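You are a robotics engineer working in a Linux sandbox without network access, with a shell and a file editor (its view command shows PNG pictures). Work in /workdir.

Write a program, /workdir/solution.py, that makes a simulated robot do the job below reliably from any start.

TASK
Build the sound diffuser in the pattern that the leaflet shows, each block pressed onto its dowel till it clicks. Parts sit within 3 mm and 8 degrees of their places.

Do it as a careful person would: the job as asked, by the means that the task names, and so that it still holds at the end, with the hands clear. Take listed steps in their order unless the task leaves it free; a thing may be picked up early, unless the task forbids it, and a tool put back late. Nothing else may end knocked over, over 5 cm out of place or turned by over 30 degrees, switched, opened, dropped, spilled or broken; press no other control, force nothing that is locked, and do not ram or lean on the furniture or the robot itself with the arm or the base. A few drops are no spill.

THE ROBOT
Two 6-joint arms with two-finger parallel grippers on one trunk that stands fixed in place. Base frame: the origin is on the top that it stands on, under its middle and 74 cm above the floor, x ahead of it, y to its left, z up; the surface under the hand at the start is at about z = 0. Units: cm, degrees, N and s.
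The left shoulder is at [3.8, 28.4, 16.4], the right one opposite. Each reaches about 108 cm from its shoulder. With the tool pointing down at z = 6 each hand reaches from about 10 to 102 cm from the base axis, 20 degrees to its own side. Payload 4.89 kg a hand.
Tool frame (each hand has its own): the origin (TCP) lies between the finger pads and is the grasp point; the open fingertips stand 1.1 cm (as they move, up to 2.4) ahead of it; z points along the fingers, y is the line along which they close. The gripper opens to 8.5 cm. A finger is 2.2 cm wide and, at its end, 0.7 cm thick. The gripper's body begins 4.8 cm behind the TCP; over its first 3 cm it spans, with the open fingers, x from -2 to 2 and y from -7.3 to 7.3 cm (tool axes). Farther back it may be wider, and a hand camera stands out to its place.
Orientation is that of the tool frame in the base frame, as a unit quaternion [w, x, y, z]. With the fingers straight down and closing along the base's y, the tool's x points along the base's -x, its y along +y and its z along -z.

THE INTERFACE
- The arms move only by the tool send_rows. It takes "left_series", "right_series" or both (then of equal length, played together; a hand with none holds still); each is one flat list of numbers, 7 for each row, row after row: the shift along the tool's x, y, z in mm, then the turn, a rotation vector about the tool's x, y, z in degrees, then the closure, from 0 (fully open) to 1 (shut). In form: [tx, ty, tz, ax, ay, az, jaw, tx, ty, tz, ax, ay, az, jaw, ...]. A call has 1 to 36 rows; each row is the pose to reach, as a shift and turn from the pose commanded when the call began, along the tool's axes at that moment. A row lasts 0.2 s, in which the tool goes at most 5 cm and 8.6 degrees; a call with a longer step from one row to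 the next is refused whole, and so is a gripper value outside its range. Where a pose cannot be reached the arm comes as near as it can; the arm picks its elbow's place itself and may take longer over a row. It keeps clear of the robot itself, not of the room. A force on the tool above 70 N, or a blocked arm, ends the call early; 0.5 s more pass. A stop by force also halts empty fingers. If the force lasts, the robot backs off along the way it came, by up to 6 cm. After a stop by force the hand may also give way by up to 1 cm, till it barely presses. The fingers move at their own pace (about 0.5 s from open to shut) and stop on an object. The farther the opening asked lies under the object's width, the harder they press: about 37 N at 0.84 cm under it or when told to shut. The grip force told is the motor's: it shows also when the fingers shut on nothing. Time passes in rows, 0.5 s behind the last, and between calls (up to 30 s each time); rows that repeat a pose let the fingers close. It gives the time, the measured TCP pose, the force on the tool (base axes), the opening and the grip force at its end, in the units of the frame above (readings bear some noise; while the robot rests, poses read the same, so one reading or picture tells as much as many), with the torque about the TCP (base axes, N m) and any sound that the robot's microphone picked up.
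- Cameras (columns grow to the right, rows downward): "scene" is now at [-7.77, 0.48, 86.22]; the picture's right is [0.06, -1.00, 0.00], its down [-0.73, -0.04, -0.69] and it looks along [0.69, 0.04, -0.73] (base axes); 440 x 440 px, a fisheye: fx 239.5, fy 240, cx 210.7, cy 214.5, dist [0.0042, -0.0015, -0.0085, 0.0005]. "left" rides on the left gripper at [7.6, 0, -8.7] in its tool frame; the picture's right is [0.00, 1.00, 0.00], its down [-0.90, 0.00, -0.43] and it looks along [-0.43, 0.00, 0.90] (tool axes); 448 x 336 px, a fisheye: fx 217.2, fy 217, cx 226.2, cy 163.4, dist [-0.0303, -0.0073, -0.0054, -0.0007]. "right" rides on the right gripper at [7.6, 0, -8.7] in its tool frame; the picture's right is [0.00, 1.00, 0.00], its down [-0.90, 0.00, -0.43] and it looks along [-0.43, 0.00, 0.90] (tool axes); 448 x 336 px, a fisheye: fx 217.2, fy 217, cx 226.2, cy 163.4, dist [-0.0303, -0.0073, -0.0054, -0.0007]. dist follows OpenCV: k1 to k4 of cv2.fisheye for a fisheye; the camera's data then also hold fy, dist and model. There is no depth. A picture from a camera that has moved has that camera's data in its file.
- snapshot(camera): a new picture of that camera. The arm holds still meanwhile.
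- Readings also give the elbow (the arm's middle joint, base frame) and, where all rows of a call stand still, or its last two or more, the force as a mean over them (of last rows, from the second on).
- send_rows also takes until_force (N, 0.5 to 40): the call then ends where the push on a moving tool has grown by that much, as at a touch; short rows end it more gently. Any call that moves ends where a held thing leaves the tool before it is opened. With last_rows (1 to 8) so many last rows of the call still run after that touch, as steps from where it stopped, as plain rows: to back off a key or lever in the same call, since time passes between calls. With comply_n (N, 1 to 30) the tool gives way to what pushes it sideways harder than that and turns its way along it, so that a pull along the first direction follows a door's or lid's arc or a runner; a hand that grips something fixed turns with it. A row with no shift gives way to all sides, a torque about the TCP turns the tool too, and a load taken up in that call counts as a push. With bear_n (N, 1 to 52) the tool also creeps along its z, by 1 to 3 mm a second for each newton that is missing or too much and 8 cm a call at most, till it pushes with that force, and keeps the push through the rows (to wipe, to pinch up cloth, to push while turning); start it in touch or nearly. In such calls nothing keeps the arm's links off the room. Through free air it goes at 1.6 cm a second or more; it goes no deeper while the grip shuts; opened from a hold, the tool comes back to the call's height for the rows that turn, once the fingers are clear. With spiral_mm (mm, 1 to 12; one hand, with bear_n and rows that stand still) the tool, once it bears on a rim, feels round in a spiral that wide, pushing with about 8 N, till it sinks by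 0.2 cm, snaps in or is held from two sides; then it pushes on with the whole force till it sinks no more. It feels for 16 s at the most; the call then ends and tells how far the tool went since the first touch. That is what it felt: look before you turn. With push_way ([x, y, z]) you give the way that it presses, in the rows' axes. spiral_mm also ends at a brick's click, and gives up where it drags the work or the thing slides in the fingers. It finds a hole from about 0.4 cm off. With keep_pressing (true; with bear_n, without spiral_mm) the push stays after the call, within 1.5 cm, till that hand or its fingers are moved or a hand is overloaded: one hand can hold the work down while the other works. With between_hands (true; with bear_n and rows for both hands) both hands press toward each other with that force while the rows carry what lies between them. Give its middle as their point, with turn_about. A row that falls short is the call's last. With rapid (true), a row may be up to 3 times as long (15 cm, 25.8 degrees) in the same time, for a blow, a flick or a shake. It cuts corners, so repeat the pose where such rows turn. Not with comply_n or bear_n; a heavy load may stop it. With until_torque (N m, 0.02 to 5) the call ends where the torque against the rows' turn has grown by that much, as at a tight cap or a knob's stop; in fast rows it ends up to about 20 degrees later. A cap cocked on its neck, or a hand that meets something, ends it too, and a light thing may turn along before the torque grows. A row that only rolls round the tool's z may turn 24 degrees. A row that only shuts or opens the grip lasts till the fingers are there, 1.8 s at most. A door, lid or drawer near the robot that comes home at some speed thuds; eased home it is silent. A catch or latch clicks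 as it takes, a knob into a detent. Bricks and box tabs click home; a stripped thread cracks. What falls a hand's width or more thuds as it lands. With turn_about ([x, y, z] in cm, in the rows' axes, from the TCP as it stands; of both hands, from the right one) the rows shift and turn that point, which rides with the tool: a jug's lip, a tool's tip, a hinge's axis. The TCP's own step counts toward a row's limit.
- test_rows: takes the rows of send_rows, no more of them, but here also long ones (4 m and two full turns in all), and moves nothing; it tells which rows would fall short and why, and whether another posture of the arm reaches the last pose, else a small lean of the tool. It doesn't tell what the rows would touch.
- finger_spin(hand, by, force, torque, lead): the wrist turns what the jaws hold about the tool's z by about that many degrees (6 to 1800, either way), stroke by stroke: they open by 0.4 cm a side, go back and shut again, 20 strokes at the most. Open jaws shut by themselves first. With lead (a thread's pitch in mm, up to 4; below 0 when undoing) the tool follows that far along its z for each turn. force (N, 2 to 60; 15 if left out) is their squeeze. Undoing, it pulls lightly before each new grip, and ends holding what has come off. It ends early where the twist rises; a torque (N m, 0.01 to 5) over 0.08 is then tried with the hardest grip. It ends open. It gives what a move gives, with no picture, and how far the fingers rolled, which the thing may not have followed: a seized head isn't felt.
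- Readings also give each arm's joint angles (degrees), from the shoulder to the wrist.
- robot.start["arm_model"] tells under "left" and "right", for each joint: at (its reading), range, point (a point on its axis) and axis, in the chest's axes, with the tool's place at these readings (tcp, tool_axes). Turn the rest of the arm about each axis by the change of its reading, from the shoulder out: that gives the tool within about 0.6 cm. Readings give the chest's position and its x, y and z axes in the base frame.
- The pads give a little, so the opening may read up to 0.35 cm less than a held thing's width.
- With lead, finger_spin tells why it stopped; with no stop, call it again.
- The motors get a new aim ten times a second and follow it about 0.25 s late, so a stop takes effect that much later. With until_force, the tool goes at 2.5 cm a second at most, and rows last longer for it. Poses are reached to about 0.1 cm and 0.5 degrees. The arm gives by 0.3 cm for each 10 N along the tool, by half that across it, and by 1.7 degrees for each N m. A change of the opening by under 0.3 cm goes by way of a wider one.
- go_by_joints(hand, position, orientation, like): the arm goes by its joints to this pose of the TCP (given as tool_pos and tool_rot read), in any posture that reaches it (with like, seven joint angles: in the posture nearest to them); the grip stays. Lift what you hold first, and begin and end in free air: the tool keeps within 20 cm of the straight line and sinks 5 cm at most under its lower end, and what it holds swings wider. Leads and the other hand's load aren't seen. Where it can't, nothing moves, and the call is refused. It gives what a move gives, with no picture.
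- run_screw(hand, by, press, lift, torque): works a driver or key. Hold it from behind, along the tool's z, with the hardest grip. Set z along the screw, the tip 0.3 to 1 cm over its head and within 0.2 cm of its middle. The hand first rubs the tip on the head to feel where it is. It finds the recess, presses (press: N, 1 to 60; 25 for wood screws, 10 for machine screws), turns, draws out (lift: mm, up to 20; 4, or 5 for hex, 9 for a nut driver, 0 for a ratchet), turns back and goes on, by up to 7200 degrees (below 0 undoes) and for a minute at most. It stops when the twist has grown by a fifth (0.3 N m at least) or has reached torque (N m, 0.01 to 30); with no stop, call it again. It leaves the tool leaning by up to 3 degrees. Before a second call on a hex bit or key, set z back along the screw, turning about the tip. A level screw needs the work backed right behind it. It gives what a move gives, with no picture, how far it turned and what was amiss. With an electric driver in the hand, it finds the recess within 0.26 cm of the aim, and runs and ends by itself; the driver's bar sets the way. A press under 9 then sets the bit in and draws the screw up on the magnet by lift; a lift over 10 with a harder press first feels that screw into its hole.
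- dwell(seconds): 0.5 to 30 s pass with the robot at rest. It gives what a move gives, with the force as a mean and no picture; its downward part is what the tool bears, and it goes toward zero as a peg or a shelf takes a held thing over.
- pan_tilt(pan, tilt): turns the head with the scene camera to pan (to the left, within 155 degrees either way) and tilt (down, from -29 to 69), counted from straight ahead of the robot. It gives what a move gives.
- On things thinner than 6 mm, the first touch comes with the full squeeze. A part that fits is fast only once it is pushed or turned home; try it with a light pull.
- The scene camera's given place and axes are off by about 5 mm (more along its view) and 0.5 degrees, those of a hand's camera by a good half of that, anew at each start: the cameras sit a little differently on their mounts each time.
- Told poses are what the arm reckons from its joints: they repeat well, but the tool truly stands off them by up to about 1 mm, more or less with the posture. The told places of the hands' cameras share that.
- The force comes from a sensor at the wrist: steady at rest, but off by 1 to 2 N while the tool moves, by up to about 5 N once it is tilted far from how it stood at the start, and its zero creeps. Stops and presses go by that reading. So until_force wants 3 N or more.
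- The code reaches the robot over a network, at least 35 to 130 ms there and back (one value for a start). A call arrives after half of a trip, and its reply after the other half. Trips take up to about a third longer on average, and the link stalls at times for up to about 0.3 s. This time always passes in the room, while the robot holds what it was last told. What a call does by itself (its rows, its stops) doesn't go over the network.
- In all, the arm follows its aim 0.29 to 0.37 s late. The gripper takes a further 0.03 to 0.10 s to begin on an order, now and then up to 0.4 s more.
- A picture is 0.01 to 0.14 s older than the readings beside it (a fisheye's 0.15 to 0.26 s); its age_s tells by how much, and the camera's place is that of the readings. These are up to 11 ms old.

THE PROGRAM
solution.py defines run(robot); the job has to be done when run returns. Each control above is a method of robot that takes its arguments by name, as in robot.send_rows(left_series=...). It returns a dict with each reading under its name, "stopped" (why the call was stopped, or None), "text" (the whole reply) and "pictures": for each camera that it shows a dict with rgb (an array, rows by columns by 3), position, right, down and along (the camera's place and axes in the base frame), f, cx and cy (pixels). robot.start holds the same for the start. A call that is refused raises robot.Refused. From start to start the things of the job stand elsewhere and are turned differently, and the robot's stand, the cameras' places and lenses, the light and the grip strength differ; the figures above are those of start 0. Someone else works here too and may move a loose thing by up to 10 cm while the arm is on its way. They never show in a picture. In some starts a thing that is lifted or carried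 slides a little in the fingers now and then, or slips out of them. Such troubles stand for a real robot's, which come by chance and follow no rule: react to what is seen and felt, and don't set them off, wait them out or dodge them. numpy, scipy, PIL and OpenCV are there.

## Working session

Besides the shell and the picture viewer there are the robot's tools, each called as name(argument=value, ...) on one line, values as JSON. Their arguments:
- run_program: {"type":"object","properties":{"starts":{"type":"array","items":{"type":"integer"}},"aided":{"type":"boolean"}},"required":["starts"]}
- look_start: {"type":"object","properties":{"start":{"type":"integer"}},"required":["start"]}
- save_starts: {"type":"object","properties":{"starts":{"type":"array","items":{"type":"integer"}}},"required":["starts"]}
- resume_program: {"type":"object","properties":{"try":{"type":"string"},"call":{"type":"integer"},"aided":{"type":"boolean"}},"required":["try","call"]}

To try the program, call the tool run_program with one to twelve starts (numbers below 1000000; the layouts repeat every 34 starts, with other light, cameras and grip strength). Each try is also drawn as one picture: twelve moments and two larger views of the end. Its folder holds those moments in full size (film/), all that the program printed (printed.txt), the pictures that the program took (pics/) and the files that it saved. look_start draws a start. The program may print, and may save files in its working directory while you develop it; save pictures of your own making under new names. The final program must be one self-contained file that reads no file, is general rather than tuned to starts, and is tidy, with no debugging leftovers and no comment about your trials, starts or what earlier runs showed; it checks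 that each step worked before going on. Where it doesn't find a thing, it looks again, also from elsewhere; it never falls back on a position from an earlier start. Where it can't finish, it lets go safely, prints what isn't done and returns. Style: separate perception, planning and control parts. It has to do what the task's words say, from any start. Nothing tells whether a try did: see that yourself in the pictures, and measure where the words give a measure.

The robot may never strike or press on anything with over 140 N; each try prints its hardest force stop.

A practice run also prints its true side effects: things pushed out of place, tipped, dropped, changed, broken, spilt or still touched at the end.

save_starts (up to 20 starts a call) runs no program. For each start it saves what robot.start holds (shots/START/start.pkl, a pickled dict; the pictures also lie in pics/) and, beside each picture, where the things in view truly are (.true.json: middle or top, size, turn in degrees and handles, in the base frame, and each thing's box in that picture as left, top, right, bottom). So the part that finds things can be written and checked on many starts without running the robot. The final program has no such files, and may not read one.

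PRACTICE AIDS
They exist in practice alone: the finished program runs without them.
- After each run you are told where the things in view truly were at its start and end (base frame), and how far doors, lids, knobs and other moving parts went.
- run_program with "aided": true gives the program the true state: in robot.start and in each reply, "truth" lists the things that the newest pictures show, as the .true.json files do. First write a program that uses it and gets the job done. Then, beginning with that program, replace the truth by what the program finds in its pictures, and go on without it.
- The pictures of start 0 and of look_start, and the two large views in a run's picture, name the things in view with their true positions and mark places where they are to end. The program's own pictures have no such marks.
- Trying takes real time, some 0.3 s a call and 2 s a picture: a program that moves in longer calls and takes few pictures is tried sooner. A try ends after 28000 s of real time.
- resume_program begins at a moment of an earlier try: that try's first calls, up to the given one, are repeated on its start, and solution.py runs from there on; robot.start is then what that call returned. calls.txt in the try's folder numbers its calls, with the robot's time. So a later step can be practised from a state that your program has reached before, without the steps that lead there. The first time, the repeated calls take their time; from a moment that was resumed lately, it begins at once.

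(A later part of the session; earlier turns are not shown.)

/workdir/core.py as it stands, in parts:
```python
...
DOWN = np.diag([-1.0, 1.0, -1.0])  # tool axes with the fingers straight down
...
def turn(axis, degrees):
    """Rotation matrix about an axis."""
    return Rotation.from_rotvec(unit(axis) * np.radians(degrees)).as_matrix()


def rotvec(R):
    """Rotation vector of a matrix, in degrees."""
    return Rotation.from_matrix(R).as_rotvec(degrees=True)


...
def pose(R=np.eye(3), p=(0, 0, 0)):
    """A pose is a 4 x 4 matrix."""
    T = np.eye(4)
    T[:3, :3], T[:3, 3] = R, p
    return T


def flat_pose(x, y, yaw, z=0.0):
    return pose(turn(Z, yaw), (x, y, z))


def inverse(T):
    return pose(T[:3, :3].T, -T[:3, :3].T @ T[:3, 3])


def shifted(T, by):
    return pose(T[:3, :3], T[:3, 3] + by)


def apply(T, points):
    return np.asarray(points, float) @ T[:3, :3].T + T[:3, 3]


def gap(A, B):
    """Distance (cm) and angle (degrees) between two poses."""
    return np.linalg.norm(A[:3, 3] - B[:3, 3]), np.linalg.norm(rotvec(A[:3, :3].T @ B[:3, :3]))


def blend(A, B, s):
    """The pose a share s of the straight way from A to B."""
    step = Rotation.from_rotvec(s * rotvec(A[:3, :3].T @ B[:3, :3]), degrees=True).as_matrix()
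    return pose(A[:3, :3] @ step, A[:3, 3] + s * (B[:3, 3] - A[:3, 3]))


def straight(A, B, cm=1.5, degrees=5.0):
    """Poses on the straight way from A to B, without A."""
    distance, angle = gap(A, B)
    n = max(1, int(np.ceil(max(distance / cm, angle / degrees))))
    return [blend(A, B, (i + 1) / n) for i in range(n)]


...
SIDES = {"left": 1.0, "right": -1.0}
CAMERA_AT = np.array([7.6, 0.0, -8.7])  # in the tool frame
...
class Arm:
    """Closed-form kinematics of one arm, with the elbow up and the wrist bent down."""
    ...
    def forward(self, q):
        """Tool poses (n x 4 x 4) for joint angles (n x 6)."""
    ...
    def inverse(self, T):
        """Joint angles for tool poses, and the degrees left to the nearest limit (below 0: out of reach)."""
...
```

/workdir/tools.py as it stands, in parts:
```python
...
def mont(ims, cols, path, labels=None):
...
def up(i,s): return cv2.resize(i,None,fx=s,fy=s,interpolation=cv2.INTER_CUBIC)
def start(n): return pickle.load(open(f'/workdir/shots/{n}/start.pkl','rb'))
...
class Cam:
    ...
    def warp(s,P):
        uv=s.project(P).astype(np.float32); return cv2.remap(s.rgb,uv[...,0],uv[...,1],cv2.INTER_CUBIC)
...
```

View /workdir/runs/004_start0/film.png

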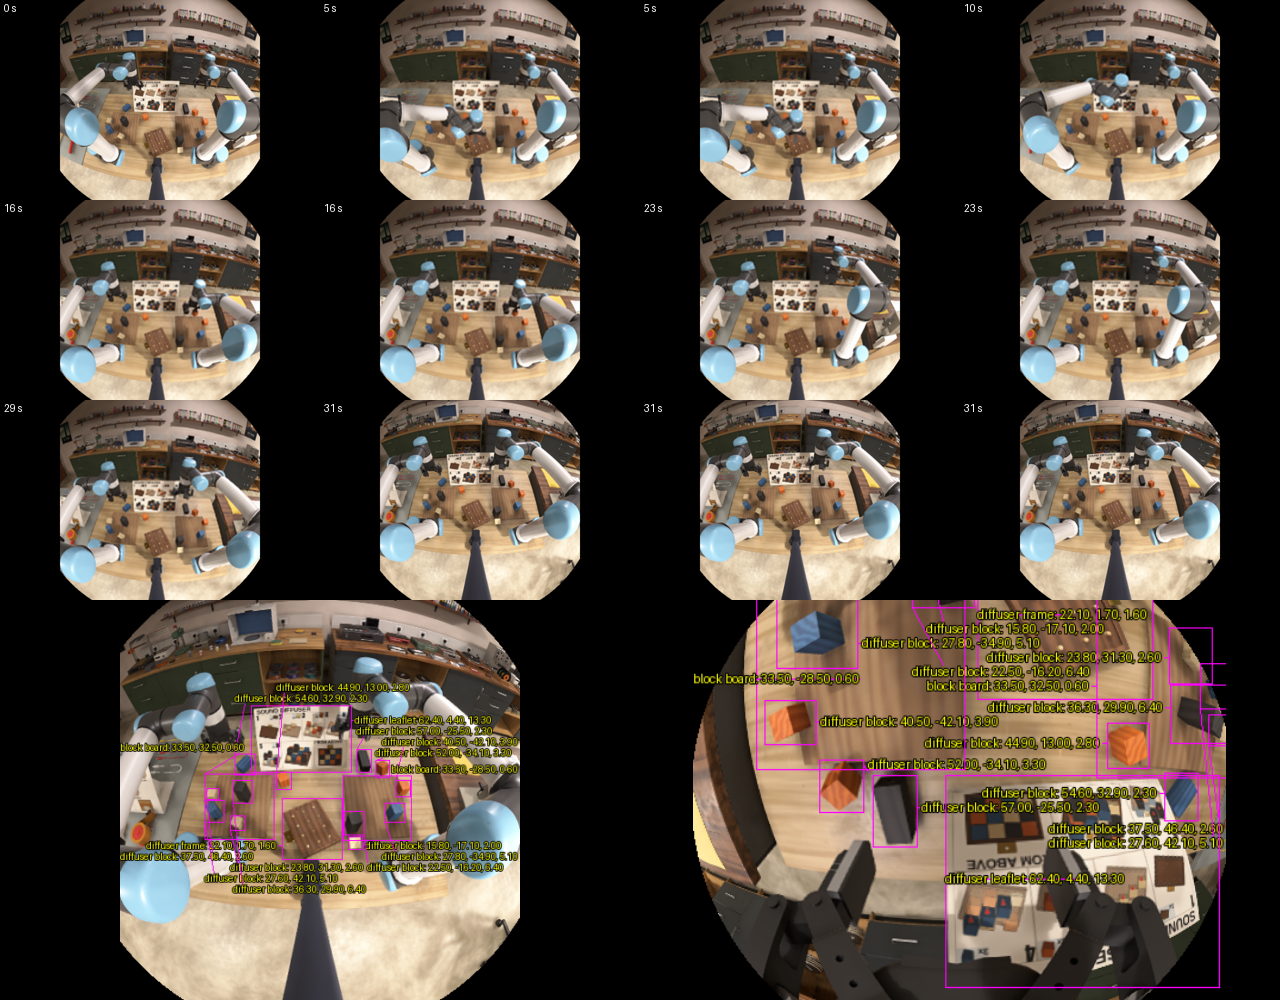

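```bash
cd /workdir; cat > dev_motion.py <<'EOF'
class Body:
    def __init__(self, robot):
        self.robot, self.reading = robot, robot.start
        self.arms = {side: Arm(side, robot.start) for side in SIDES}
        self.aim = {side: self.measured(side) for side in SIDES}
        self.jaw = {side: 0.0 for side in SIDES}
        self.shots = []
    def measured(self, side):
        w, x, y, z = self.reading[side + "_tool_rot"]
        return pose(Rotation.from_quat([x, y, z, w]).as_matrix(), self.reading[side + "_tool_pos"])
    def send(self, side, poses, **options):
        back = inverse(self.aim[side]); rows = []
        for T in poses:
            D = back @ T
            rows += [*(10 * D[:3, 3]), *rotvec(D[:3, :3]), self.jaw[side]]
        self.reading = self.robot.send_rows(**{side + "_series": [float(v) for v in rows]}, **options)
        self.aim[side] = self.measured(side) if self.reading["stopped"] or 'bear_n' in options else poses[-1]
        if self.reading["stopped"]: log('STOP', self.reading["stopped"])
        return self.reading
    def follow(self, side, path, speed=1.0, hold=1, **options):
        path = [self.aim[side]] + list(path)
        cost = np.cumsum([0] + [max(d / 4.6, a / 7.5, 1e-6) for d, a in (gap(A, B) for A, B in zip(path, path[1:]))]) / speed
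        n = int(np.ceil(cost[-1] + 1))
        pace = np.ones(n); pace[[0, -1]] = 0.5
        marks = np.cumsum(pace) / pace.sum() * cost[-1]
        poses = []
        for m in marks:
            i = min(np.searchsorted(cost, m), len(cost) - 1)
            poses.append(blend(path[i - 1], path[i], min(1, (m - cost[i - 1]) / (cost[i] - cost[i - 1]))))
        poses += [path[-1]] * hold
        while poses:
            k = 1
            while k < min(36, len(poses)) and gap(self.aim[side], poses[k])[1] < 100: k += 1
            r = self.send(side, poses[:k], **options); poses = poses[k:]
            if r['stopped']: break
        return r
    def line(self, side, T, **k): return self.follow(side, straight(self.aim[side], T), **k)
    def swing(self, side, T, **k):
        A = self.arms[side]; q0, _ = A.inverse(self.aim[side]); q1, ok = A.inverse(T)
        assert ok[0] > 0, (ok, q1)
        s = np.linspace(0, 1, 40)[1:, None]
        return self.follow(side, list(A.forward(q0 + s * (q1 - q0)))[:-1] + [T], **k)
    def grip(self, side, opening):
        self.jaw[side] = float(np.clip(1 - opening / 8.5, 0, 1))
        return self.send(side, [self.aim[side]])
    def snap(self, cam, tag=''):
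        p = self.robot.snapshot(camera=cam)['pictures'][cam]
        self.shots.append(dict(cam=cam, pic=p, tag=tag, reading={k: v for k, v in self.reading.items() if k not in ('pictures', 'arm_model')}))
        return p
    def save(self): pickle.dump(self.shots, open('shots.pkl', 'wb'))
def log(*a):
    with open('log.txt', 'a') as f: print(*a, file=f)
def tool(p, yaw=0, tilt=0): return pose(turn(Z, yaw) @ DOWN @ turn(Y, tilt), p)
def eye(p, yaw=0, tilt=25.4):
    T = tool((0, 0, 0), yaw, tilt); return shifted(T, np.array(p) - T[:3, :3] @ CAMERA_AT)
def brief(b, side, tag=''):
    r = b.reading; M = b.measured(side)
    extra = [l for l in r['text'].split('\n') if not any(l.startswith(k) for k in ('t:', 'left_', 'right_', 'chest', 'head', 'left joints allow', 'right joints allow'))]
    log(tag, 't', r['t'], 'p', r[side + '_tool_pos'], 'err', np.round(M[:3, 3] - b.aim[side][:3, 3], 2), np.round(rotvec(b.aim[side][:3, :3].T @ M[:3, :3]), 2), 'F', r[side + '_ft_force'], r[side + '_ft_torque'], 'w', r[side + '_grip_width'], r[side + '_grip_force'], extra)
EOF
cat > exp1.py <<'EOF'
def run(robot):
    b=Body(robot)
    # gripper shape
    b.swing('right',tool((45,-12,34),0)); brief(b,'right')
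    b.swing('left',eye((42,14,46),-90,-50)); b.snap('left','g1'); 
    b.swing('right',tool((45,-12,34),90)); b.snap('left','g2'); b.grip('right',4.5); brief(b,'right');b.snap('left','g3'); b.grip('right',6.5); brief(b,'right')
    b.swing('right',tool((50,-45,34),0))
    b.swing('left',eye((30,14,40),-155,-30)); b.snap('left','mast')
    # frame views
    for yaw in (0,-90,180,90):
        b.swing('left',eye((22.8,0.3,24),yaw if yaw!=180 else -175,15)); brief(b,'left'); b.snap('left','frame')
    # orange block at 44.9,13.0 yaw -154
    F=flat_pose(22.1,1.7,27)@flat_pose(0,-1.55,0)
    b.swing('left',tool((44.9,13,20),26)); b.grip('left',6.5); b.snap('left','hover')
    b.line('left',tool((44.9,13,5.8),26)); brief(b,'left'); b.snap('left','open')
    b.grip('left',0); brief(b,'left','shut'); b.snap('left','shut')
    b.line('left',tool((44.9,13,20),26)); brief(b,'left'); b.snap('left','held')
    d=apply(F,(2.35,0,0))
    b.swing('left',tool((d[0],d[1],20),27)); 
    b.line('left',tool((d[0],d[1],10),27)); brief(b,'left'); b.snap('left','above')
    b.line('left',tool((d[0],d[1],6.0),27),speed=.05,until_force=5); brief(b,'left','touch'); b.snap('left','touch')
    for f in (8,12,16,22,30,40):
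        b.send('left',[b.aim['left']]*3,bear_n=f); brief(b,'left','bear%d'%f)
    b.snap('left','pressed')
    b.grip('left',6.0); brief(b,'left','open')
    b.line('left',tool((d[0],d[1],20),27)); b.snap('left','after')
    # touch heights: block top, plate, rim, table with closed fingers
    b.grip('left',0)
    for nm,xy in (('block',(2.35,0)),('plate',(-4.7,2.35)),('rim',(-10.0,0)),('table',(15,0))):
        d=apply(F,(*xy,0))
        b.line('left',tool((d[0],d[1],12),27))
        b.line('left',tool((d[0],d[1],1.5),27),speed=.1,until_force=4); brief(b,'left',nm)
        b.line('left',tool((d[0],d[1],12),27))
    b.save()
EOF
cat core.py dev_motion.py exp1.py > solution.py
```

```text
(no output)
```

run_program(starts=[0])

```text
start 0: the program ran to its end; ended at 101 s after 60 calls; force stops 0; side effects: none; picture: runs/005_start0/film.png
truly, at the start (base frame, cm): diffuser frame middle [22.1, 1.7, 1.6], turned 27.0 degrees; diffuser block middle [37.5, 46.4, 2.6], turned -179.0 degrees; diffuser block middle [15.8, -17.1, 2.0], turned -178.0 degrees; diffuser block middle [23.8, 31.3, 2.6], turned -21.0 degrees; diffuser block middle [52.0, -34.1, 3.3], turned -149.0 degrees; diffuser block middle [27.6, 42.1, 5.1], turned 37.0 degrees; diffuser block middle [27.8, -34.9, 5.1], turned -77.0 degrees; diffuser block middle [54.6, 32.9, 2.3], turned -35.0 degrees; diffuser block middle [40.5, -42.1, 3.9], turned 12.0 degrees; diffuser block middle [44.9, 13.0, 2.8], turned -154.0 degrees; diffuser block middle [22.5, -16.2, 6.4], turned 105.0 degrees; diffuser block middle [36.3, 29.9, 6.4], turned -14.0 degrees; diffuser block middle [57.0, -25.5, 2.3], turned -85.0 degrees; diffuser leaflet middle [62.4, 4.4, 13.3], turned -87.0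 degrees; block board middle [33.5, 32.5, 0.6], turned -90.0 degrees; block board middle [33.5, -28.5, 0.6], turned -90.0 degrees
truly, at the end (base frame, cm): diffuser frame middle [22.1, 1.7, 1.6], turned 27.0 degrees; diffuser block middle [37.5, 46.4, 2.6], turned -179.0 degrees; diffuser block middle [15.8, -17.1, 2.0], turned -178.0 degrees; diffuser block middle [23.8, 31.3, 2.6], turned -21.0 degrees; diffuser block middle [52.0, -34.1, 3.3], turned -149.0 degrees; diffuser block middle [27.6, 42.1, 5.1], turned 37.0 degrees; diffuser block middle [27.8, -34.9, 5.1], turned -77.0 degrees; diffuser block middle [54.6, 32.9, 2.3], turned -35.0 degrees; diffuser block middle [40.5, -42.1, 3.9], turned 12.0 degrees; diffuser block middle [24.9, 1.3, 4.8], turned -153.0 degrees; diffuser block middle [22.5, -16.2, 6.4], turned 105.0 degrees; diffuser block middle [36.3, 29.9, 6.4], turned -14.0 degrees; diffuser block middle [57.0, -25.5, 2.3], turned -85.0 degrees; diffuser leaflet middle [62.4, 4.4, 13.3], turned -87.0 degrees; block board middle [33.5, 32.5, 0.6], turned -90.0 degrees; block board middle [33.5, -28.5, 0.6], turned -90.0 degrees
truly, parts that move: film viewer take-up reel turns from 0 (shut) to 360 (open) degrees: 0 at the start, 0 to 0 on the way, 0 at the end
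```

```bash
cd /workdir; cat runs/005_start0/log.txt | cut -c1-330; python3 -c "
from tools import *
S=pickle.load(open('runs/005_start0/shots.pkl','rb'))
mont([up(s['pic']['rgb'],1.6) for s in S[:4]],2,'v/a.png')
mont([up(s['pic']['rgb'],1.0) for s in S[8:]],4,'v/b.png',[s['tag'] for s in S[8:]])
"
```

```text
 t 2.3 p [44.99, -11.99, 34.07] err [-0.01  0.01  0.07] [0.11 0.   0.  ] F [0.7, 0.0, 0.2] [-0.01, 0.11, 0.0] w 8.51 0.2 []
 t 11.9 p [45.02, -11.99, 34.04] err [0.02 0.01 0.04] [-0.16  0.    0.16] F [0.4, -0.3, -0.9] [0.02, 0.05, 0.02] w 4.51 0.0 []
 t 13.0 p [45.02, -11.99, 34.03] err [0.02 0.01 0.03] [-0.16  0.    0.16] F [0.4, -0.3, -0.9] [0.03, 0.05, 0.01] w 6.51 0.1 []
 t 25.9 p [27.89, 0.34, 13.61] err [ 0.    0.04 -0.02] [-0.13  0.06  0.1 ] F [-0.3, -0.3, 1.6] [0.03, -0.09, -0.01] w 8.51 0.1 []
 t 29.7 p [22.83, -4.8, 13.59] err [ 0.03 -0.01 -0.04] [-0.02  0.11  0.16] F [0.0, -0.2, -0.2] [0.04, 0.01, -0.01] w 8.51 0.0 []
 t 33.3 p [17.72, -0.14, 13.59] err [-0.01  0.   -0.04] [-0.09  0.19  0.01] F [0.4, -0.2, -0.9] [0.05, 0.0, -0.01] w 8.51 0.2 []
 t 43.1 p [22.81, 5.43, 13.6] err [ 0.01  0.04 -0.03] [0.08 0.03 0.01] F [0.9, 0.7, 0.0] [-0.13, 0.11, -0.06] w 8.51 0.0 []
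 t 49.1 p [44.93, 13.03, 5.79] err [ 0.03  0.03 -0.01] [-0.22 -0.05 -0.13] F [0.3, 0.0, 0.0] [0.0, 0.03, -0.01] w 6.51 0.1 []
shut t 50.9 p [44.92, 13.03, 5.82] err [0.02 0.03 0.02] [-0.09 -0.14 -0.13] F [0.4, 0.0, -0.1] [0.01, 0.09, 0.01] w 4.48 36.5 []
 t 52.9 p [44.88, 13.05, 20.01] err [-0.02  0.05  0.01] [-0.14  0.09 -0.13] F [0.1, 0.2, -0.7] [-0.03, 0.0, -0.03] w 4.48 36.6 []
 t 57.0 p [24.92, 1.42, 10.0] err [0.02 0.03 0.  ] [ 0.    0.   -0.07] F [0.6, -0.3, -0.1] [0.04, 0.05, -0.01] w 4.48 36.8 []
STOP stopped in row 13 (left hand): the force on the tool changed by as much as was asked; the commanded pose now lies on the row's line, as far along as the tool got
touch t 60.1 p [24.94, 1.35, 7.82] err [0. 0. 0.] [0. 0. 0.] F [0.4, -0.1, 0.6] [-0.01, 0.0, 0.01] w 4.48 36.3 ["stopped in row 13 (left hand): the force on the tool changed by as much as was asked; the commanded pose now lies on the row's line, as far along as the tool got"]
bear8 t 61.5 p [24.94, 1.34, 7.81] err [0. 0. 0.] [0. 0. 0.] F [-1.3, 1.3, 8.9] [0.06, 0.01, 0.01] w 4.48 36.7 []
bear12 t 62.8 p [24.95, 1.34, 7.81] err [0. 0. 0.] [0. 0. 0.] F [-1.8, 1.8, 12.1] [0.12, 0.02, 0.0] w 4.48 36.6 []
bear16 t 64.1 p [24.96, 1.33, 7.81] err [0. 0. 0.] [0. 0. 0.] F [-2.7, 2.8, 17.6] [0.15, 0.06, 0.0] w 4.48 36.8 []
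bear22 t 65.4 p [24.97, 1.33, 7.81] err [0. 0. 0.] [0. 0. 0.] F [-3.4, 0.2, 22.2] [0.24, 0.1, 0.0] w 4.48 36.8 []
bear30 t 66.7 p [24.97, 1.33, 7.8] err [0. 0. 0.] [0. 0. 0.] F [-1.5, 2.7, 29.6] [0.13, 0.12, 0.0] w 4.48 36.6 []
bear40 t 68.0 p [24.97, 1.34, 7.39] err [0. 0. 0.] [0. 0. 0.] F [-2.2, 4.7, 30.8] [0.04, 0.14, 0.02] w 4.48 36.6 []
open t 70.0 p [24.98, 1.33, 7.39] err [ 0.01 -0.01  0.  ] [-0.25  0.06 -0.  ] F [0.8, 0.3, 0.3] [-0.04, 0.12, 0.0] w 5.99 0.0 []
STOP stopped in row 5 (left hand): the force on the tool changed by as much as was asked; the commanded pose now lies on the row's line, as far along as the tool got
block t 76.1 p [24.9, 1.45, 9.92] err [0. 0. 0.] [0. 0. 0.] F [0.2, 0.5, 1.4] [-0.04, 0.03, -0.01] w 0.0 29.4 ["stopped in row 5 (left hand): the force on the tool changed by as much as was asked; the commanded pose now lies on the row's line, as far along as the tool got"]
STOP stopped in row 19 (left hand): the force on the tool changed by as much as was asked; the commanded pose now lies on the row's line, as far along as the tool got
plate t 83.3 p [17.55, 0.25, 4.41] err [0. 0. 0.] [0. 0. 0.] F [0.0, 0.5, 1.4] [-0.03, 0.01, 0.0] w 0.0 29.3 ["stopped in row 19 (left hand): the force on the tool changed by as much as was asked; the commanded pose now lies on the row's line, as far along as the tool got"]
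STOP stopped in row 18 (left hand): the force on the tool changed by as much as was asked; the commanded pose now lies on the row's line, as far along as the tool got
rim t 90.6 p [13.83, -4.24, 5.0] err [0. 0. 0.] [0. 0. 0.] F [0.0, 0.5, 1.1] [-0.01, 0.0, 0.0] w 0.0 29.8 ["stopped in row 18 (left hand): the force on the tool changed by as much as was asked; the commanded pose now lies on the row's line, as far along as the tool got"]
STOP stopped in row 24 (left hand): the force on the tool changed by as much as was asked; the commanded pose now lies on the row's line, as far along as the tool got
table t 99.7 p [36.23, 7.06, 2.41] err [0. 0. 0.] [0. 0. 0.] F [1.0, -0.7, 0.7] [0.13, 0.15, 0.0] w 0.0 29.6 ["stopped in row 24 (left hand): the force on the tool changed by as much as was asked; the commanded pose now lies on the row's line, as far along as the tool got"]
```

View /workdir/v/a.png

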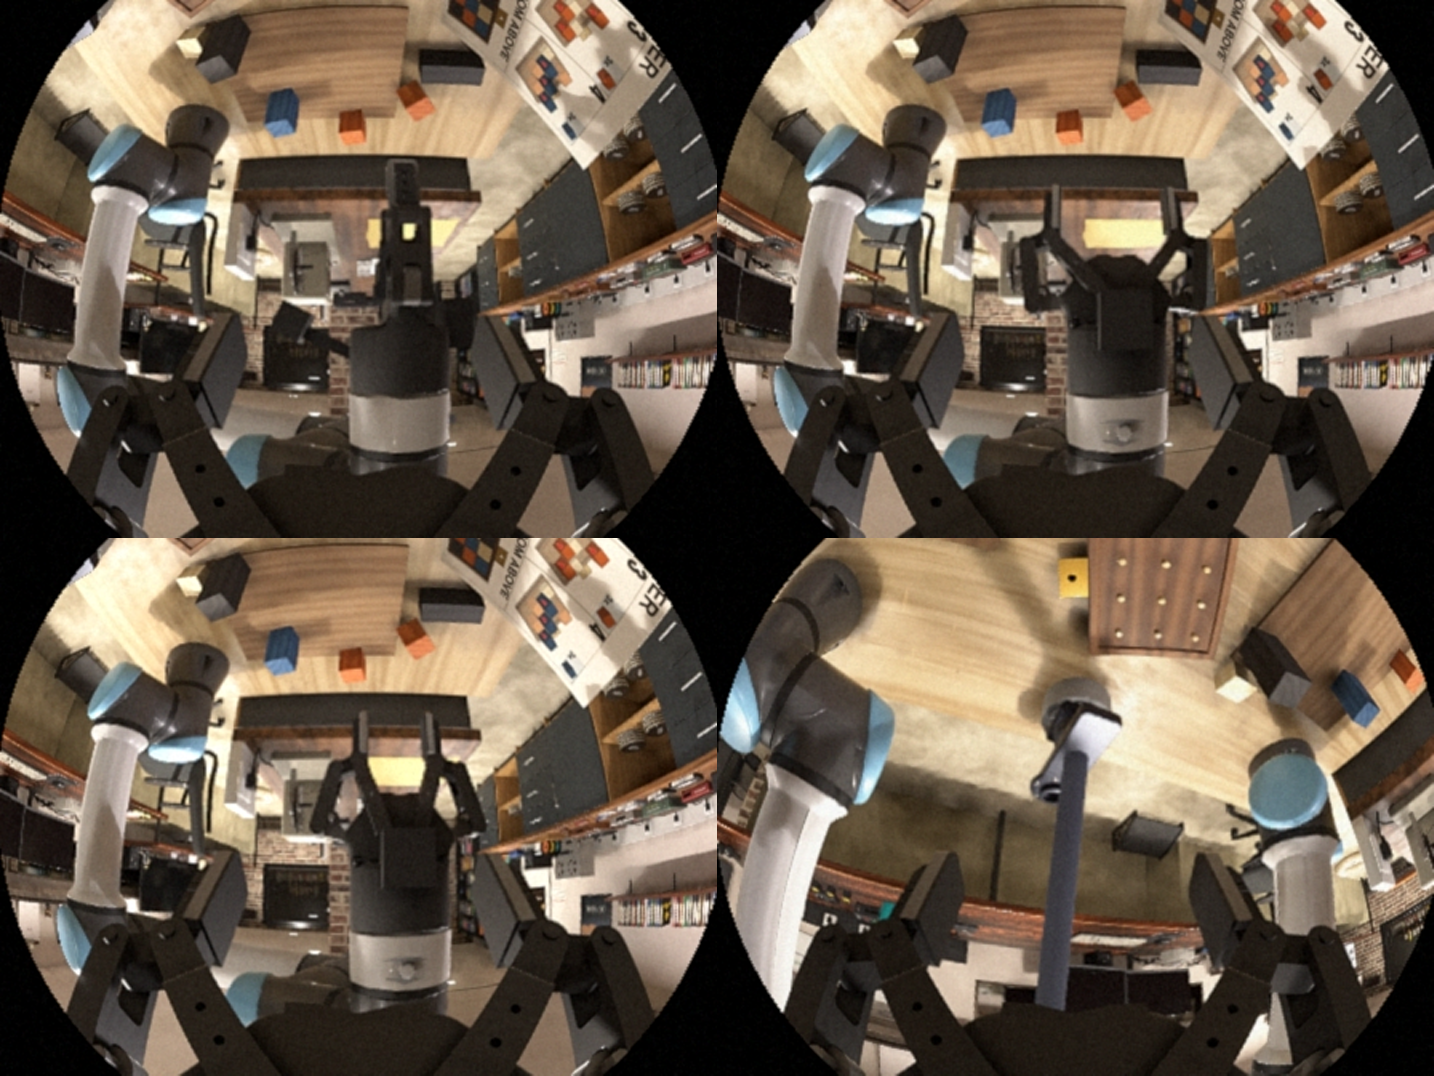

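View /workdir/v/b.png

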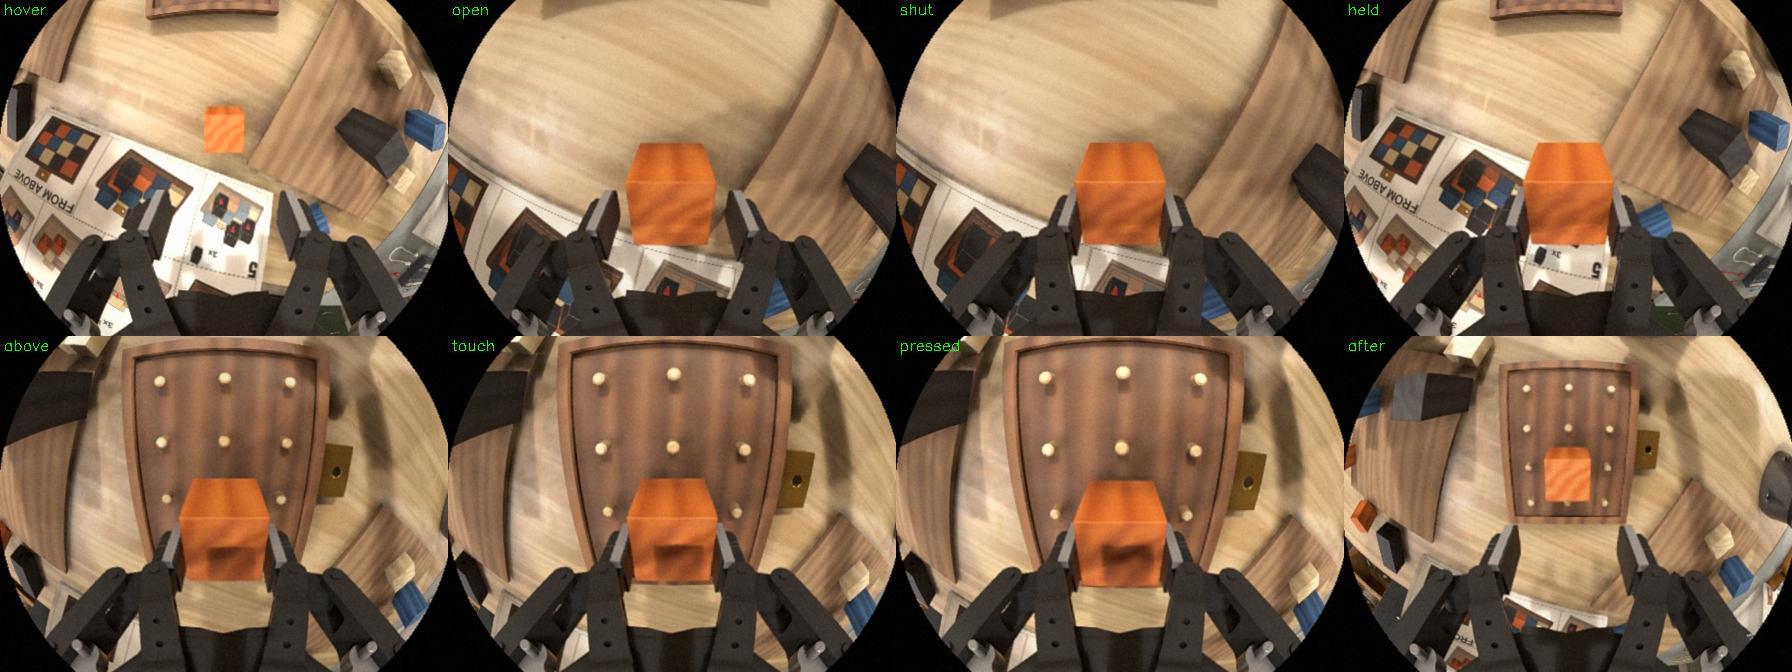

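```bash
cd /workdir; python3 -c "
from tools import *
S=pickle.load(open('runs/005_start0/shots.pkl','rb'))
for s in S:
    if s['tag'] in('touch','pressed'): print(list(s['reading'])); print(s['reading']['text'][:700])
ims=[]
for s,ax in zip(S[:3],(0,0,0)):
    c=Cam(s['pic']); U,V=np.meshgrid(np.arange(-12,12,.05),np.arange(-4,22,.05))
    im=c.warp(np.stack([45+U,-12+0*U,34+V],-1))
    for k in range(0,26,2): im[int(k/.05),::5]=(0,255,0)
    for k in range(0,24,2): im[::5,int(k/.05)]=(0,255,0)
    ims.append(np.clip(255*(im/255.)**.6,0,255).astype(np.uint8))
mont(ims,3,'v/a.png')
"; cat runs/005_start0/calls.txt | sed -n 34,50p
```

```text
['stopped', 'text', 't', 'left_tool_pos', 'left_tool_rot', 'left_ft_force', 'left_ft_torque', 'left_grip_width', 'left_grip_force', 'left_joint angles', 'left_elbow', 'right_tool_pos', 'right_tool_rot', 'right_ft_force', 'right_ft_torque', 'right_grip_width', 'right_grip_force', 'right_joint angles', 'right_elbow', "left joints allow a turn about the tool's z of", 'chest position', 'chest axes', 'head pan, tilt', 'stopped in row 13 (left hand)']
t: 60.1
left_tool_pos: [24.94, 1.35, 7.82]
left_tool_rot: [0.0, -0.234, 0.972, 0.0]
left_ft_force: [0.4, -0.1, 0.6]
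left_ft_torque: [-0.01, 0.0, 0.01]
left_grip_width: 4.48
left_grip_force: 36.3
left_joint angles: [47.6, 5.5, 0.0, 127.4, 132.8, 90.0, 74.8]
left_elbow: [8.2, 38.5, 58.7]
right_tool_pos: [50.0, -44.97, 33.98]
right_tool_rot: [-0.002, -0.002, 1.0, -0.001]
right_ft_force: [0.4, 0.3, -0.3]
right_ft_torque: [-0.05, 0.07, -0.01]
right_grip_width: 6.51
right_grip_force: 0.0
right_joint angles: [-21.4, -9.6, 0.0, 99.7, 89.9, 90.2, -21.6]
right_elbow: [-0.29, -38.81, 58.28]
left joints allow a turn about the tool's z of: [250.0, -100.0]
chest position: [0.0, -0.01, 16.4]
chest axes: [[
['stopped', 'text', 't', 'left_tool_pos', 'left_tool_rot', 'left_ft_force', 'left_mean force', 'left_ft_torque', 'left_grip_width', 'left_grip_force', 'left_joint angles', 'left_elbow', 'right_tool_pos', 'right_tool_rot', 'right_ft_force', 'right_mean force', 'right_ft_torque', 'right_grip_width', 'right_grip_force', 'right_joint angles', 'right_elbow', "left joints allow a turn about the tool's z of", 'chest position', 'chest axes', 'head pan, tilt']
t: 68.0
left_tool_pos: [24.97, 1.34, 7.39]
left_tool_rot: [0.001, -0.234, 0.972, -0.002]
left_ft_force: [-2.2, 4.7, 30.8]
left_mean force: [-1.9, 3.85, 30.94]
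left_ft_torque: [0.04, 0.14, 0.02]
left_grip_width: 4.48
left_grip_force: 36.6
left_joint angles: [47.7, 6.0, 0.0, 127.7, 134.0, 90.1, 74.8]
left_elbow: [8.49, 38.22, 58.71]
right_tool_pos: [50.0, -44.97, 34.0]
right_tool_rot: [-0.002, -0.002, 1.0, -0.001]
right_ft_force: [0.5, 0.4, 0.0]
right_mean force: [0.43, 0.31, -0.04]
right_ft_torque: [-0.07, 0.09, 0.0]
right_grip_width: 6.51
right_grip_force: 0.1
right_joint angles: [-21.4, -9.6, 0.0, 99.7, 89.9, 90.2, -21.6]
right_elbow: [-0.29, -38.81, 58.28]
left joints allow a turn about th
34 57.0 s send_rows
35 57.0 s snapshot
36 60.1 s send_rows
37 60.1 s snapshot
38 61.5 s send_rows
39 62.8 s send_rows
40 64.1 s send_rows
41 65.4 s send_rows
42 66.7 s send_rows
43 68.0 s send_rows
44 68.0 s snapshot
45 70.0 s send_rows
46 71.7 s send_rows
47 71.7 s snapshot
48 73.1 s send_rows
49 74.6 s send_rows
50 76.1 s send_rows
```

View /workdir/v/a.png

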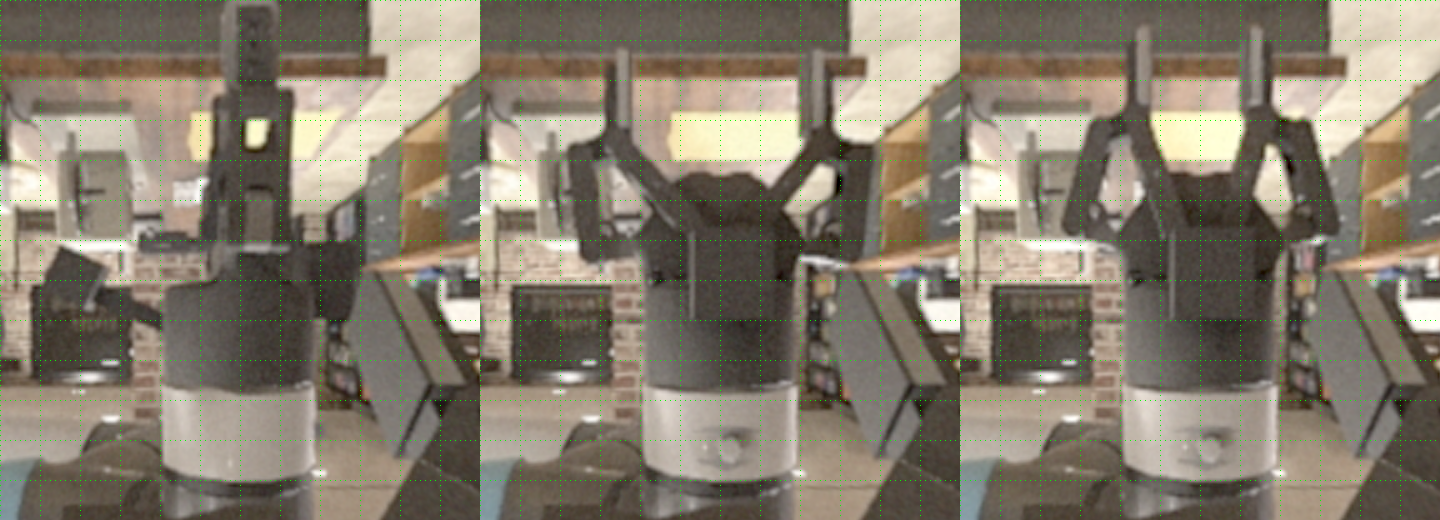

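```bash
cd /workdir; cat > exp1.py <<'EOF'
def run(robot):
    log(list(robot.start))
    if 'arm_model' not in robot.start: robot.start['arm_model']=pickle.load(open('/workdir/shots/0/start.pkl','rb'))['arm_model']
    b=Body(robot)
    F=flat_pose(22.1,1.7,27)@flat_pose(0,-1.55,0)
    d=apply(F,(2.35,0,0))
    b.grip('left',0)
    b.line('left',tool((d[0],d[1],11),27))
    b.line('left',tool((d[0],d[1],8),27),speed=.1,until_force=4); brief(b,'left','touch')
    for f in (10,20,30,35,40,45,52):
        b.send('left',[b.aim['left']]*3,bear_n=f); brief(b,'left','bear%d'%f)
    b.line('left',tool((d[0],d[1],14),27)); b.grip('left',6.5)
    b.line('left',tool((d[0],d[1],7.7),27)); b.grip('left',0); brief(b,'left','grip')
    for z in (8.0,8.5,9.5,12):
        b.line('left',tool((d[0],d[1],z),27),speed=.1); brief(b,'left','pull')
    b.snap('left','pulled')
    b.save()
EOF
cat core.py dev_motion.py exp1.py > solution.py
```

```text
(no output)
```

resume_program(try="005_start0", call=46)

```text
start 0: the program ran to its end; ended at 98 s after 19 calls; force stops 0; side effects: dif block is still touched; picture: runs/006_start0/film.png
truly, at the start (base frame, cm): diffuser frame middle [22.1, 1.7, 1.6], turned 27.0 degrees; diffuser block middle [37.5, 46.4, 2.6], turned -179.0 degrees; diffuser block middle [15.8, -17.1, 2.0], turned -178.0 degrees; diffuser block middle [23.8, 31.3, 2.6], turned -21.0 degrees; diffuser block middle [52.0, -34.1, 3.3], turned -149.0 degrees; diffuser block middle [27.6, 42.1, 5.1], turned 37.0 degrees; diffuser block middle [27.8, -34.9, 5.1], turned -77.0 degrees; diffuser block middle [54.6, 32.9, 2.3], turned -35.0 degrees; diffuser block middle [40.5, -42.1, 3.9], turned 12.0 degrees; diffuser block middle [44.9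, 13.0, 2.8], turned -154.0 degrees; diffuser block middle [22.5, -16.2, 6.4], turned 105.0 degrees; diffuser block middle [36.3, 29.9, 6.4], turned -14.0 degrees; diffuser block middle [57.0, -25.5, 2.3], turned -85.0 degrees; diffuser leaflet middle [62.4, 4.4, 13.3], turned -87.0 degrees; block board middle [33.5, 32.5, 0.6], turned -90.0 degrees; block board middle [33.5, -28.5, 0.6], turned -90.0 degrees
truly, at the end (base frame, cm): diffuser frame middle [22.1, 1.8, 1.6], turned 27.0 degrees; diffuser block middle [37.5, 46.4, 2.6], turned -179.0 degrees; diffuser block middle [15.8, -17.1, 2.0], turned -178.0 degrees; diffuser block middle [23.8, 31.3, 2.6], turned -21.0 degrees; diffuser block middle [52.0, -34.1, 3.3], turned -149.0 degrees; diffuser block middle [27.6, 42.1, 5.1], turned 37.0 degrees; diffuser block middle [27.8, -34.9, 5.1], turned -77.0 degrees; diffuser block middle [54.6, 32.9, 2.3], turned -35.0 degrees; diffuser block middle [40.5, -42.1, 3.9], turned 12.0 degrees; diffuser block middle [24.8, 1.4, 9.0], turned -153.0 degrees; diffuser block middle [22.5, -16.2, 6.4], turned 105.0 degrees; diffuser block middle [36.3, 29.9, 6.4], turned -14.0 degrees; diffuser block middle [57.0, -25.5, 2.3], turned -85.0 degrees; block board middle [33.5, -28.5, 0.6], turned -90.0 degrees; block board middle [33.5, 32.5, 0.6], turned -90.0 degrees; diffuser leaflet middle [62.4, 4.4, 13.3], turned -87.0 degrees
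```

```bash
cd /workdir; cat $(ls -d runs/*|tail -1)/log.txt | cut -c1-260
```

```text
['stopped', 'text', 't', 'left_tool_pos', 'left_tool_rot', 'left_ft_force', 'left_ft_torque', 'left_grip_width', 'left_grip_force', 'left_joint angles', 'left_elbow', 'right_tool_pos', 'right_tool_rot', 'right_ft_force', 'right_ft_torque', 'right_grip_width', 
STOP stopped in row 5 (left hand): the force on the tool changed by as much as was asked; the commanded pose now lies on the row's line, as far along as the tool got
touch t 76.1 p [24.9, 1.41, 9.91] err [0. 0. 0.] [0. 0. 0.] F [0.0, 0.5, 1.0] [-0.03, 0.02, -0.01] w 0.0 29.9 ["stopped in row 5 (left hand): the force on the tool changed by as much as was asked; the commanded pose now lies on the row's line, as far along as 
bear10 t 77.5 p [24.91, 1.4, 9.9] err [0. 0. 0.] [0. 0. 0.] F [-1.5, 2.5, 11.3] [0.04, 0.09, 0.0] w 0.0 26.7 []
bear20 t 78.8 p [24.92, 1.39, 9.89] err [0. 0. 0.] [0. 0. 0.] F [-2.8, 4.3, 19.4] [0.08, 0.14, 0.0] w 0.0 26.8 []
bear30 t 80.1 p [24.93, 1.38, 9.89] err [0. 0. 0.] [0. 0. 0.] F [-4.6, 7.0, 30.0] [0.08, 0.21, -0.01] w 0.0 27.2 []
bear35 t 81.4 p [24.94, 1.37, 9.89] err [0. 0. 0.] [0. 0. 0.] F [-5.4, 8.0, 35.8] [0.14, 0.25, -0.01] w 0.0 27.4 []
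bear40 t 82.7 p [24.95, 1.37, 9.88] err [0. 0. 0.] [0. 0. 0.] F [-6.9, 9.0, 40.5] [0.18, 0.2, -0.02] w 0.0 26.3 []
bear45 t 84.0 p [24.97, 1.36, 9.91] err [0. 0. 0.] [0. 0. 0.] F [-7.5, 10.3, 46.2] [0.17, 0.27, -0.02] w 0.0 27.2 []
bear52 t 85.3 p [24.97, 1.36, 9.91] err [0. 0. 0.] [0. 0. 0.] F [-5.6, 11.5, 51.4] [0.21, 0.32, 0.0] w 0.0 27.1 []
grip t 91.2 p [24.89, 1.35, 5.82] err [-0.01 -0.04 -1.88] [ 0.14 -0.08 -0.07] F [3.2, -3.4, 1.4] [-0.05, 0.09, -0.01] w 4.48 36.8 []
pull t 92.5 p [24.9, 1.4, 5.97] err [ 0.    0.01 -2.03] [-0.08 -0.14 -0.07] F [0.8, -2.7, -2.4] [-0.07, 0.06, -0.01] w 4.48 36.6 []
pull t 94.0 p [24.85, 1.38, 6.52] err [-0.05 -0.01 -1.98] [-0.33 -0.08 -0.07] F [0.8, -0.4, -0.8] [0.04, 0.06, -0.01] w 4.48 36.2 []
pull t 95.8 p [24.83, 1.41, 7.52] err [-0.07  0.02 -1.98] [-0.33 -0.08 -0.07] F [0.2, -0.7, -0.8] [0.11, 0.01, -0.02] w 4.48 36.5 []
pull t 98.1 p [24.83, 1.41, 10.02] err [-0.07  0.02 -1.98] [-0.33 -0.08 -0.07] F [1.0, 0.2, -0.9] [-0.03, 0.13, -0.01] w 4.48 36.5 []
```

```bash
cd /workdir; cat > exp1.py <<'EOF'
def run(robot):
    if 'arm_model' not in robot.start: robot.start['arm_model']=pickle.load(open('/workdir/shots/0/start.pkl','rb'))['arm_model']
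    b=Body(robot); b.jaw['left']=1
    F=flat_pose(22.1,1.7,27)@flat_pose(0,-1.55,0)
    d=apply(F,(7.05,0,0))
    b.line('left',tool((d[0],d[1],9.5),27)); brief(b,'left')
    for z in (9.0,8.7,8.5,8.3,8.1,8.0,7.9,7.8,7.7,7.6,7.4,7.2,7.0):
        b.line('left',tool((d[0],d[1],z),27),hold=2); brief(b,'left','z%.1f'%z)
    for z in (7.8,8.0,8.3,8.6,9.5):
        b.line('left',tool((d[0],d[1],z),27),speed=.1); brief(b,'left','pull')
    b.snap('left','pulled')
    b.save()
EOF
cat core.py dev_motion.py exp1.py > solution.py
```

```text
(no output)
```

resume_program(try="005_start0", call=34)

```text
start 0: the program ran to its end; ended at 85 s after 20 calls; force stops 0; side effects: dif block is still touched; picture: runs/007_start0/film.png
truly, at the start (base frame, cm): diffuser frame middle [22.1, 1.7, 1.6], turned 27.0 degrees; diffuser block middle [37.5, 46.4, 2.6], turned -179.0 degrees; diffuser block middle [15.8, -17.1, 2.0], turned -178.0 degrees; diffuser block middle [23.8, 31.3, 2.6], turned -21.0 degrees; diffuser block middle [52.0, -34.1, 3.3], turned -149.0 degrees; diffuser block middle [27.6, 42.1, 5.1], turned 37.0 degrees; diffuser block middle [27.8, -34.9, 5.1], turned -77.0 degrees; diffuser block middle [54.6, 32.9, 2.3], turned -35.0 degrees; diffuser block middle [40.5, -42.1, 3.9], turned 12.0 degrees; diffuser block middle [44.9, 13.0, 2.8], turned -154.0 degrees; diffuser block middle [22.5, -16.2, 6.4], turned 105.0 degrees; diffuser block middle [36.3, 29.9, 6.4], turned -14.0 degrees; diffuser block middle [57.0, -25.5, 2.3], turned -85.0 degrees; diffuser leaflet middle [62.4, 4.4, 13.3], turned -87.0 degrees; block board middle [33.5, 32.5, 0.6], turned -90.0 degrees; block board middle [33.5, -28.5, 0.6], turned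 -90.0 degrees
truly, at the end (base frame, cm): diffuser frame middle [22.1, 1.8, 3.2], turned 27.0 degrees; diffuser block middle [37.5, 46.4, 2.6], turned -179.0 degrees; diffuser block middle [15.8, -17.1, 2.0], turned -178.0 degrees; diffuser block middle [23.8, 31.3, 2.6], turned -21.0 degrees; diffuser block middle [52.0, -34.1, 3.3], turned -149.0 degrees; diffuser block middle [27.6, 42.1, 5.1], turned 37.0 degrees; diffuser block middle [27.8, -34.9, 5.1], turned -77.0 degrees; diffuser block middle [54.6, 32.9, 2.3], turned -35.0 degrees; diffuser block middle [40.5, -42.1, 3.9], turned 12.0 degrees; diffuser block middle [29.1, 3.5, 6.4], turned -153.0 degrees; diffuser block middle [22.5, -16.2, 6.4], turned 105.0 degrees; diffuser block middle [36.3, 29.9, 6.4], turned -14.0 degrees; diffuser block middle [57.0, -25.5, 2.3], turned -85.0 degrees; block board middle [33.5, 32.5, 0.6], turned -90.0 degrees; diffuser leaflet middle [62.4, 4.4, 13.3], turned -87.0 degrees; block board middle [33.5, -28.5, 0.6], turned -90.0 degrees
```

```bash
cd /workdir; cat $(ls -d runs/*|tail -1)/log.txt | cut -c1-260
```

```text
 t 58.5 p [29.11, 3.5, 9.45] err [ 0.02 -0.02 -0.05] [ 0.    0.   -0.07] F [0.2, 0.4, -0.3] [-0.05, 0.01, 0.0] w 4.48 36.6 []
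z9.0 t 60.0 p [29.08, 3.49, 9.01] err [-0.01 -0.03  0.01] [ 0.    0.   -0.07] F [0.4, 0.0, -0.5] [0.0, 0.04, 0.02] w 4.48 36.4 []
z8.7 t 61.5 p [29.11, 3.45, 8.76] err [ 0.02 -0.07  0.06] [ 0.11  0.03 -0.07] F [1.1, -1.2, 1.9] [0.02, 0.03, -0.01] w 4.48 37.0 []
z8.5 t 63.0 p [29.14, 3.46, 8.46] err [ 0.05 -0.06 -0.04] [ 0.    0.   -0.07] F [1.4, -0.5, 0.0] [0.0, 0.01, 0.0] w 4.48 36.3 []
z8.3 t 64.5 p [29.14, 3.45, 8.3] err [ 0.05 -0.07  0.  ] [ 0.11  0.03 -0.07] F [1.5, -1.2, 1.0] [-0.01, -0.02, 0.0] w 4.48 37.0 []
z8.1 t 66.0 p [29.13, 3.45, 8.12] err [ 0.04 -0.07  0.02] [ 0.14 -0.08 -0.07] F [1.9, -1.0, 0.7] [0.0, 0.02, 0.01] w 4.48 36.7 []
z8.0 t 67.5 p [29.13, 3.5, 8.01] err [ 0.04 -0.02  0.01] [ 0.33  0.08 -0.07] F [1.3, -3.0, 0.7] [-0.09, -0.03, 0.02] w 4.48 37.2 []
z7.9 t 69.0 p [29.1, 3.47, 7.98] err [ 0.01 -0.05  0.08] [ 0.16 -0.2  -0.07] F [3.0, -0.9, 1.3] [-0.05, -0.11, 0.01] w 4.48 36.5 []
z7.8 t 70.5 p [29.12, 3.46, 7.93] err [ 0.03 -0.06  0.13] [ 0.03 -0.11 -0.07] F [1.2, -0.2, 2.1] [-0.01, -0.01, 0.01] w 4.48 36.5 []
z7.7 t 72.1 p [29.14, 3.46, 7.82] err [ 0.05 -0.06  0.12] [ 0.03 -0.11 -0.07] F [1.0, -0.3, 4.0] [0.13, 0.01, 0.01] w 4.48 36.6 ['heard: snap']
z7.6 t 73.6 p [29.14, 3.46, 7.82] err [ 0.05 -0.06  0.22] [ 0.03 -0.11 -0.07] F [0.5, 0.0, 6.5] [0.13, 0.09, 0.01] w 4.48 37.3 []
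z7.4 t 75.1 p [29.14, 3.46, 7.82] err [ 0.05 -0.06  0.42] [-0.08 -0.14 -0.07] F [-1.0, 1.1, 11.8] [0.16, 0.07, 0.01] w 4.48 36.6 []
z7.2 t 76.6 p [29.14, 3.46, 7.82] err [ 0.05 -0.06  0.62] [-0.08 -0.14 -0.07] F [-2.3, 2.6, 17.3] [0.14, 0.09, 0.0] w 4.48 36.6 []
z7.0 t 78.1 p [29.15, 3.45, 7.82] err [ 0.06 -0.07  0.82] [-0.11 -0.03 -0.07] F [-3.4, 3.5, 22.9] [0.2, 0.13, 0.01] w 4.48 37.2 []
pull t 79.6 p [29.15, 3.45, 7.82] err [ 0.06 -0.07  0.02] [ 0.03 -0.11 -0.07] F [0.9, -0.6, 3.9] [0.14, 0.06, 0.0] w 4.48 36.6 []
pull t 80.9 p [29.15, 3.45, 7.82] err [ 0.06 -0.07 -0.18] [ 0.03 -0.11 -0.07] F [1.2, -1.0, -2.3] [0.07, 0.03, 0.01] w 4.48 36.3 []
pull t 82.2 p [29.11, 3.49, 8.06] err [ 0.02 -0.03 -0.24] [ 0.05 -0.7  -0.07] F [0.2, -0.3, -6.2] [0.22, -0.32, -0.02] w 4.48 36.2 []
pull t 83.5 p [29.09, 3.49, 8.39] err [ 0.   -0.03 -0.21] [ 0.02 -0.58 -0.07] F [0.6, 0.4, -6.2] [0.12, -0.28, -0.03] w 4.48 36.8 []
pull t 85.0 p [29.12, 3.53, 9.45] err [ 0.03  0.01 -0.05] [ 0.16 -0.2  -0.07] F [0.6, -0.2, -6.4] [0.18, -0.27, -0.02] w 4.48 36.4 []
```

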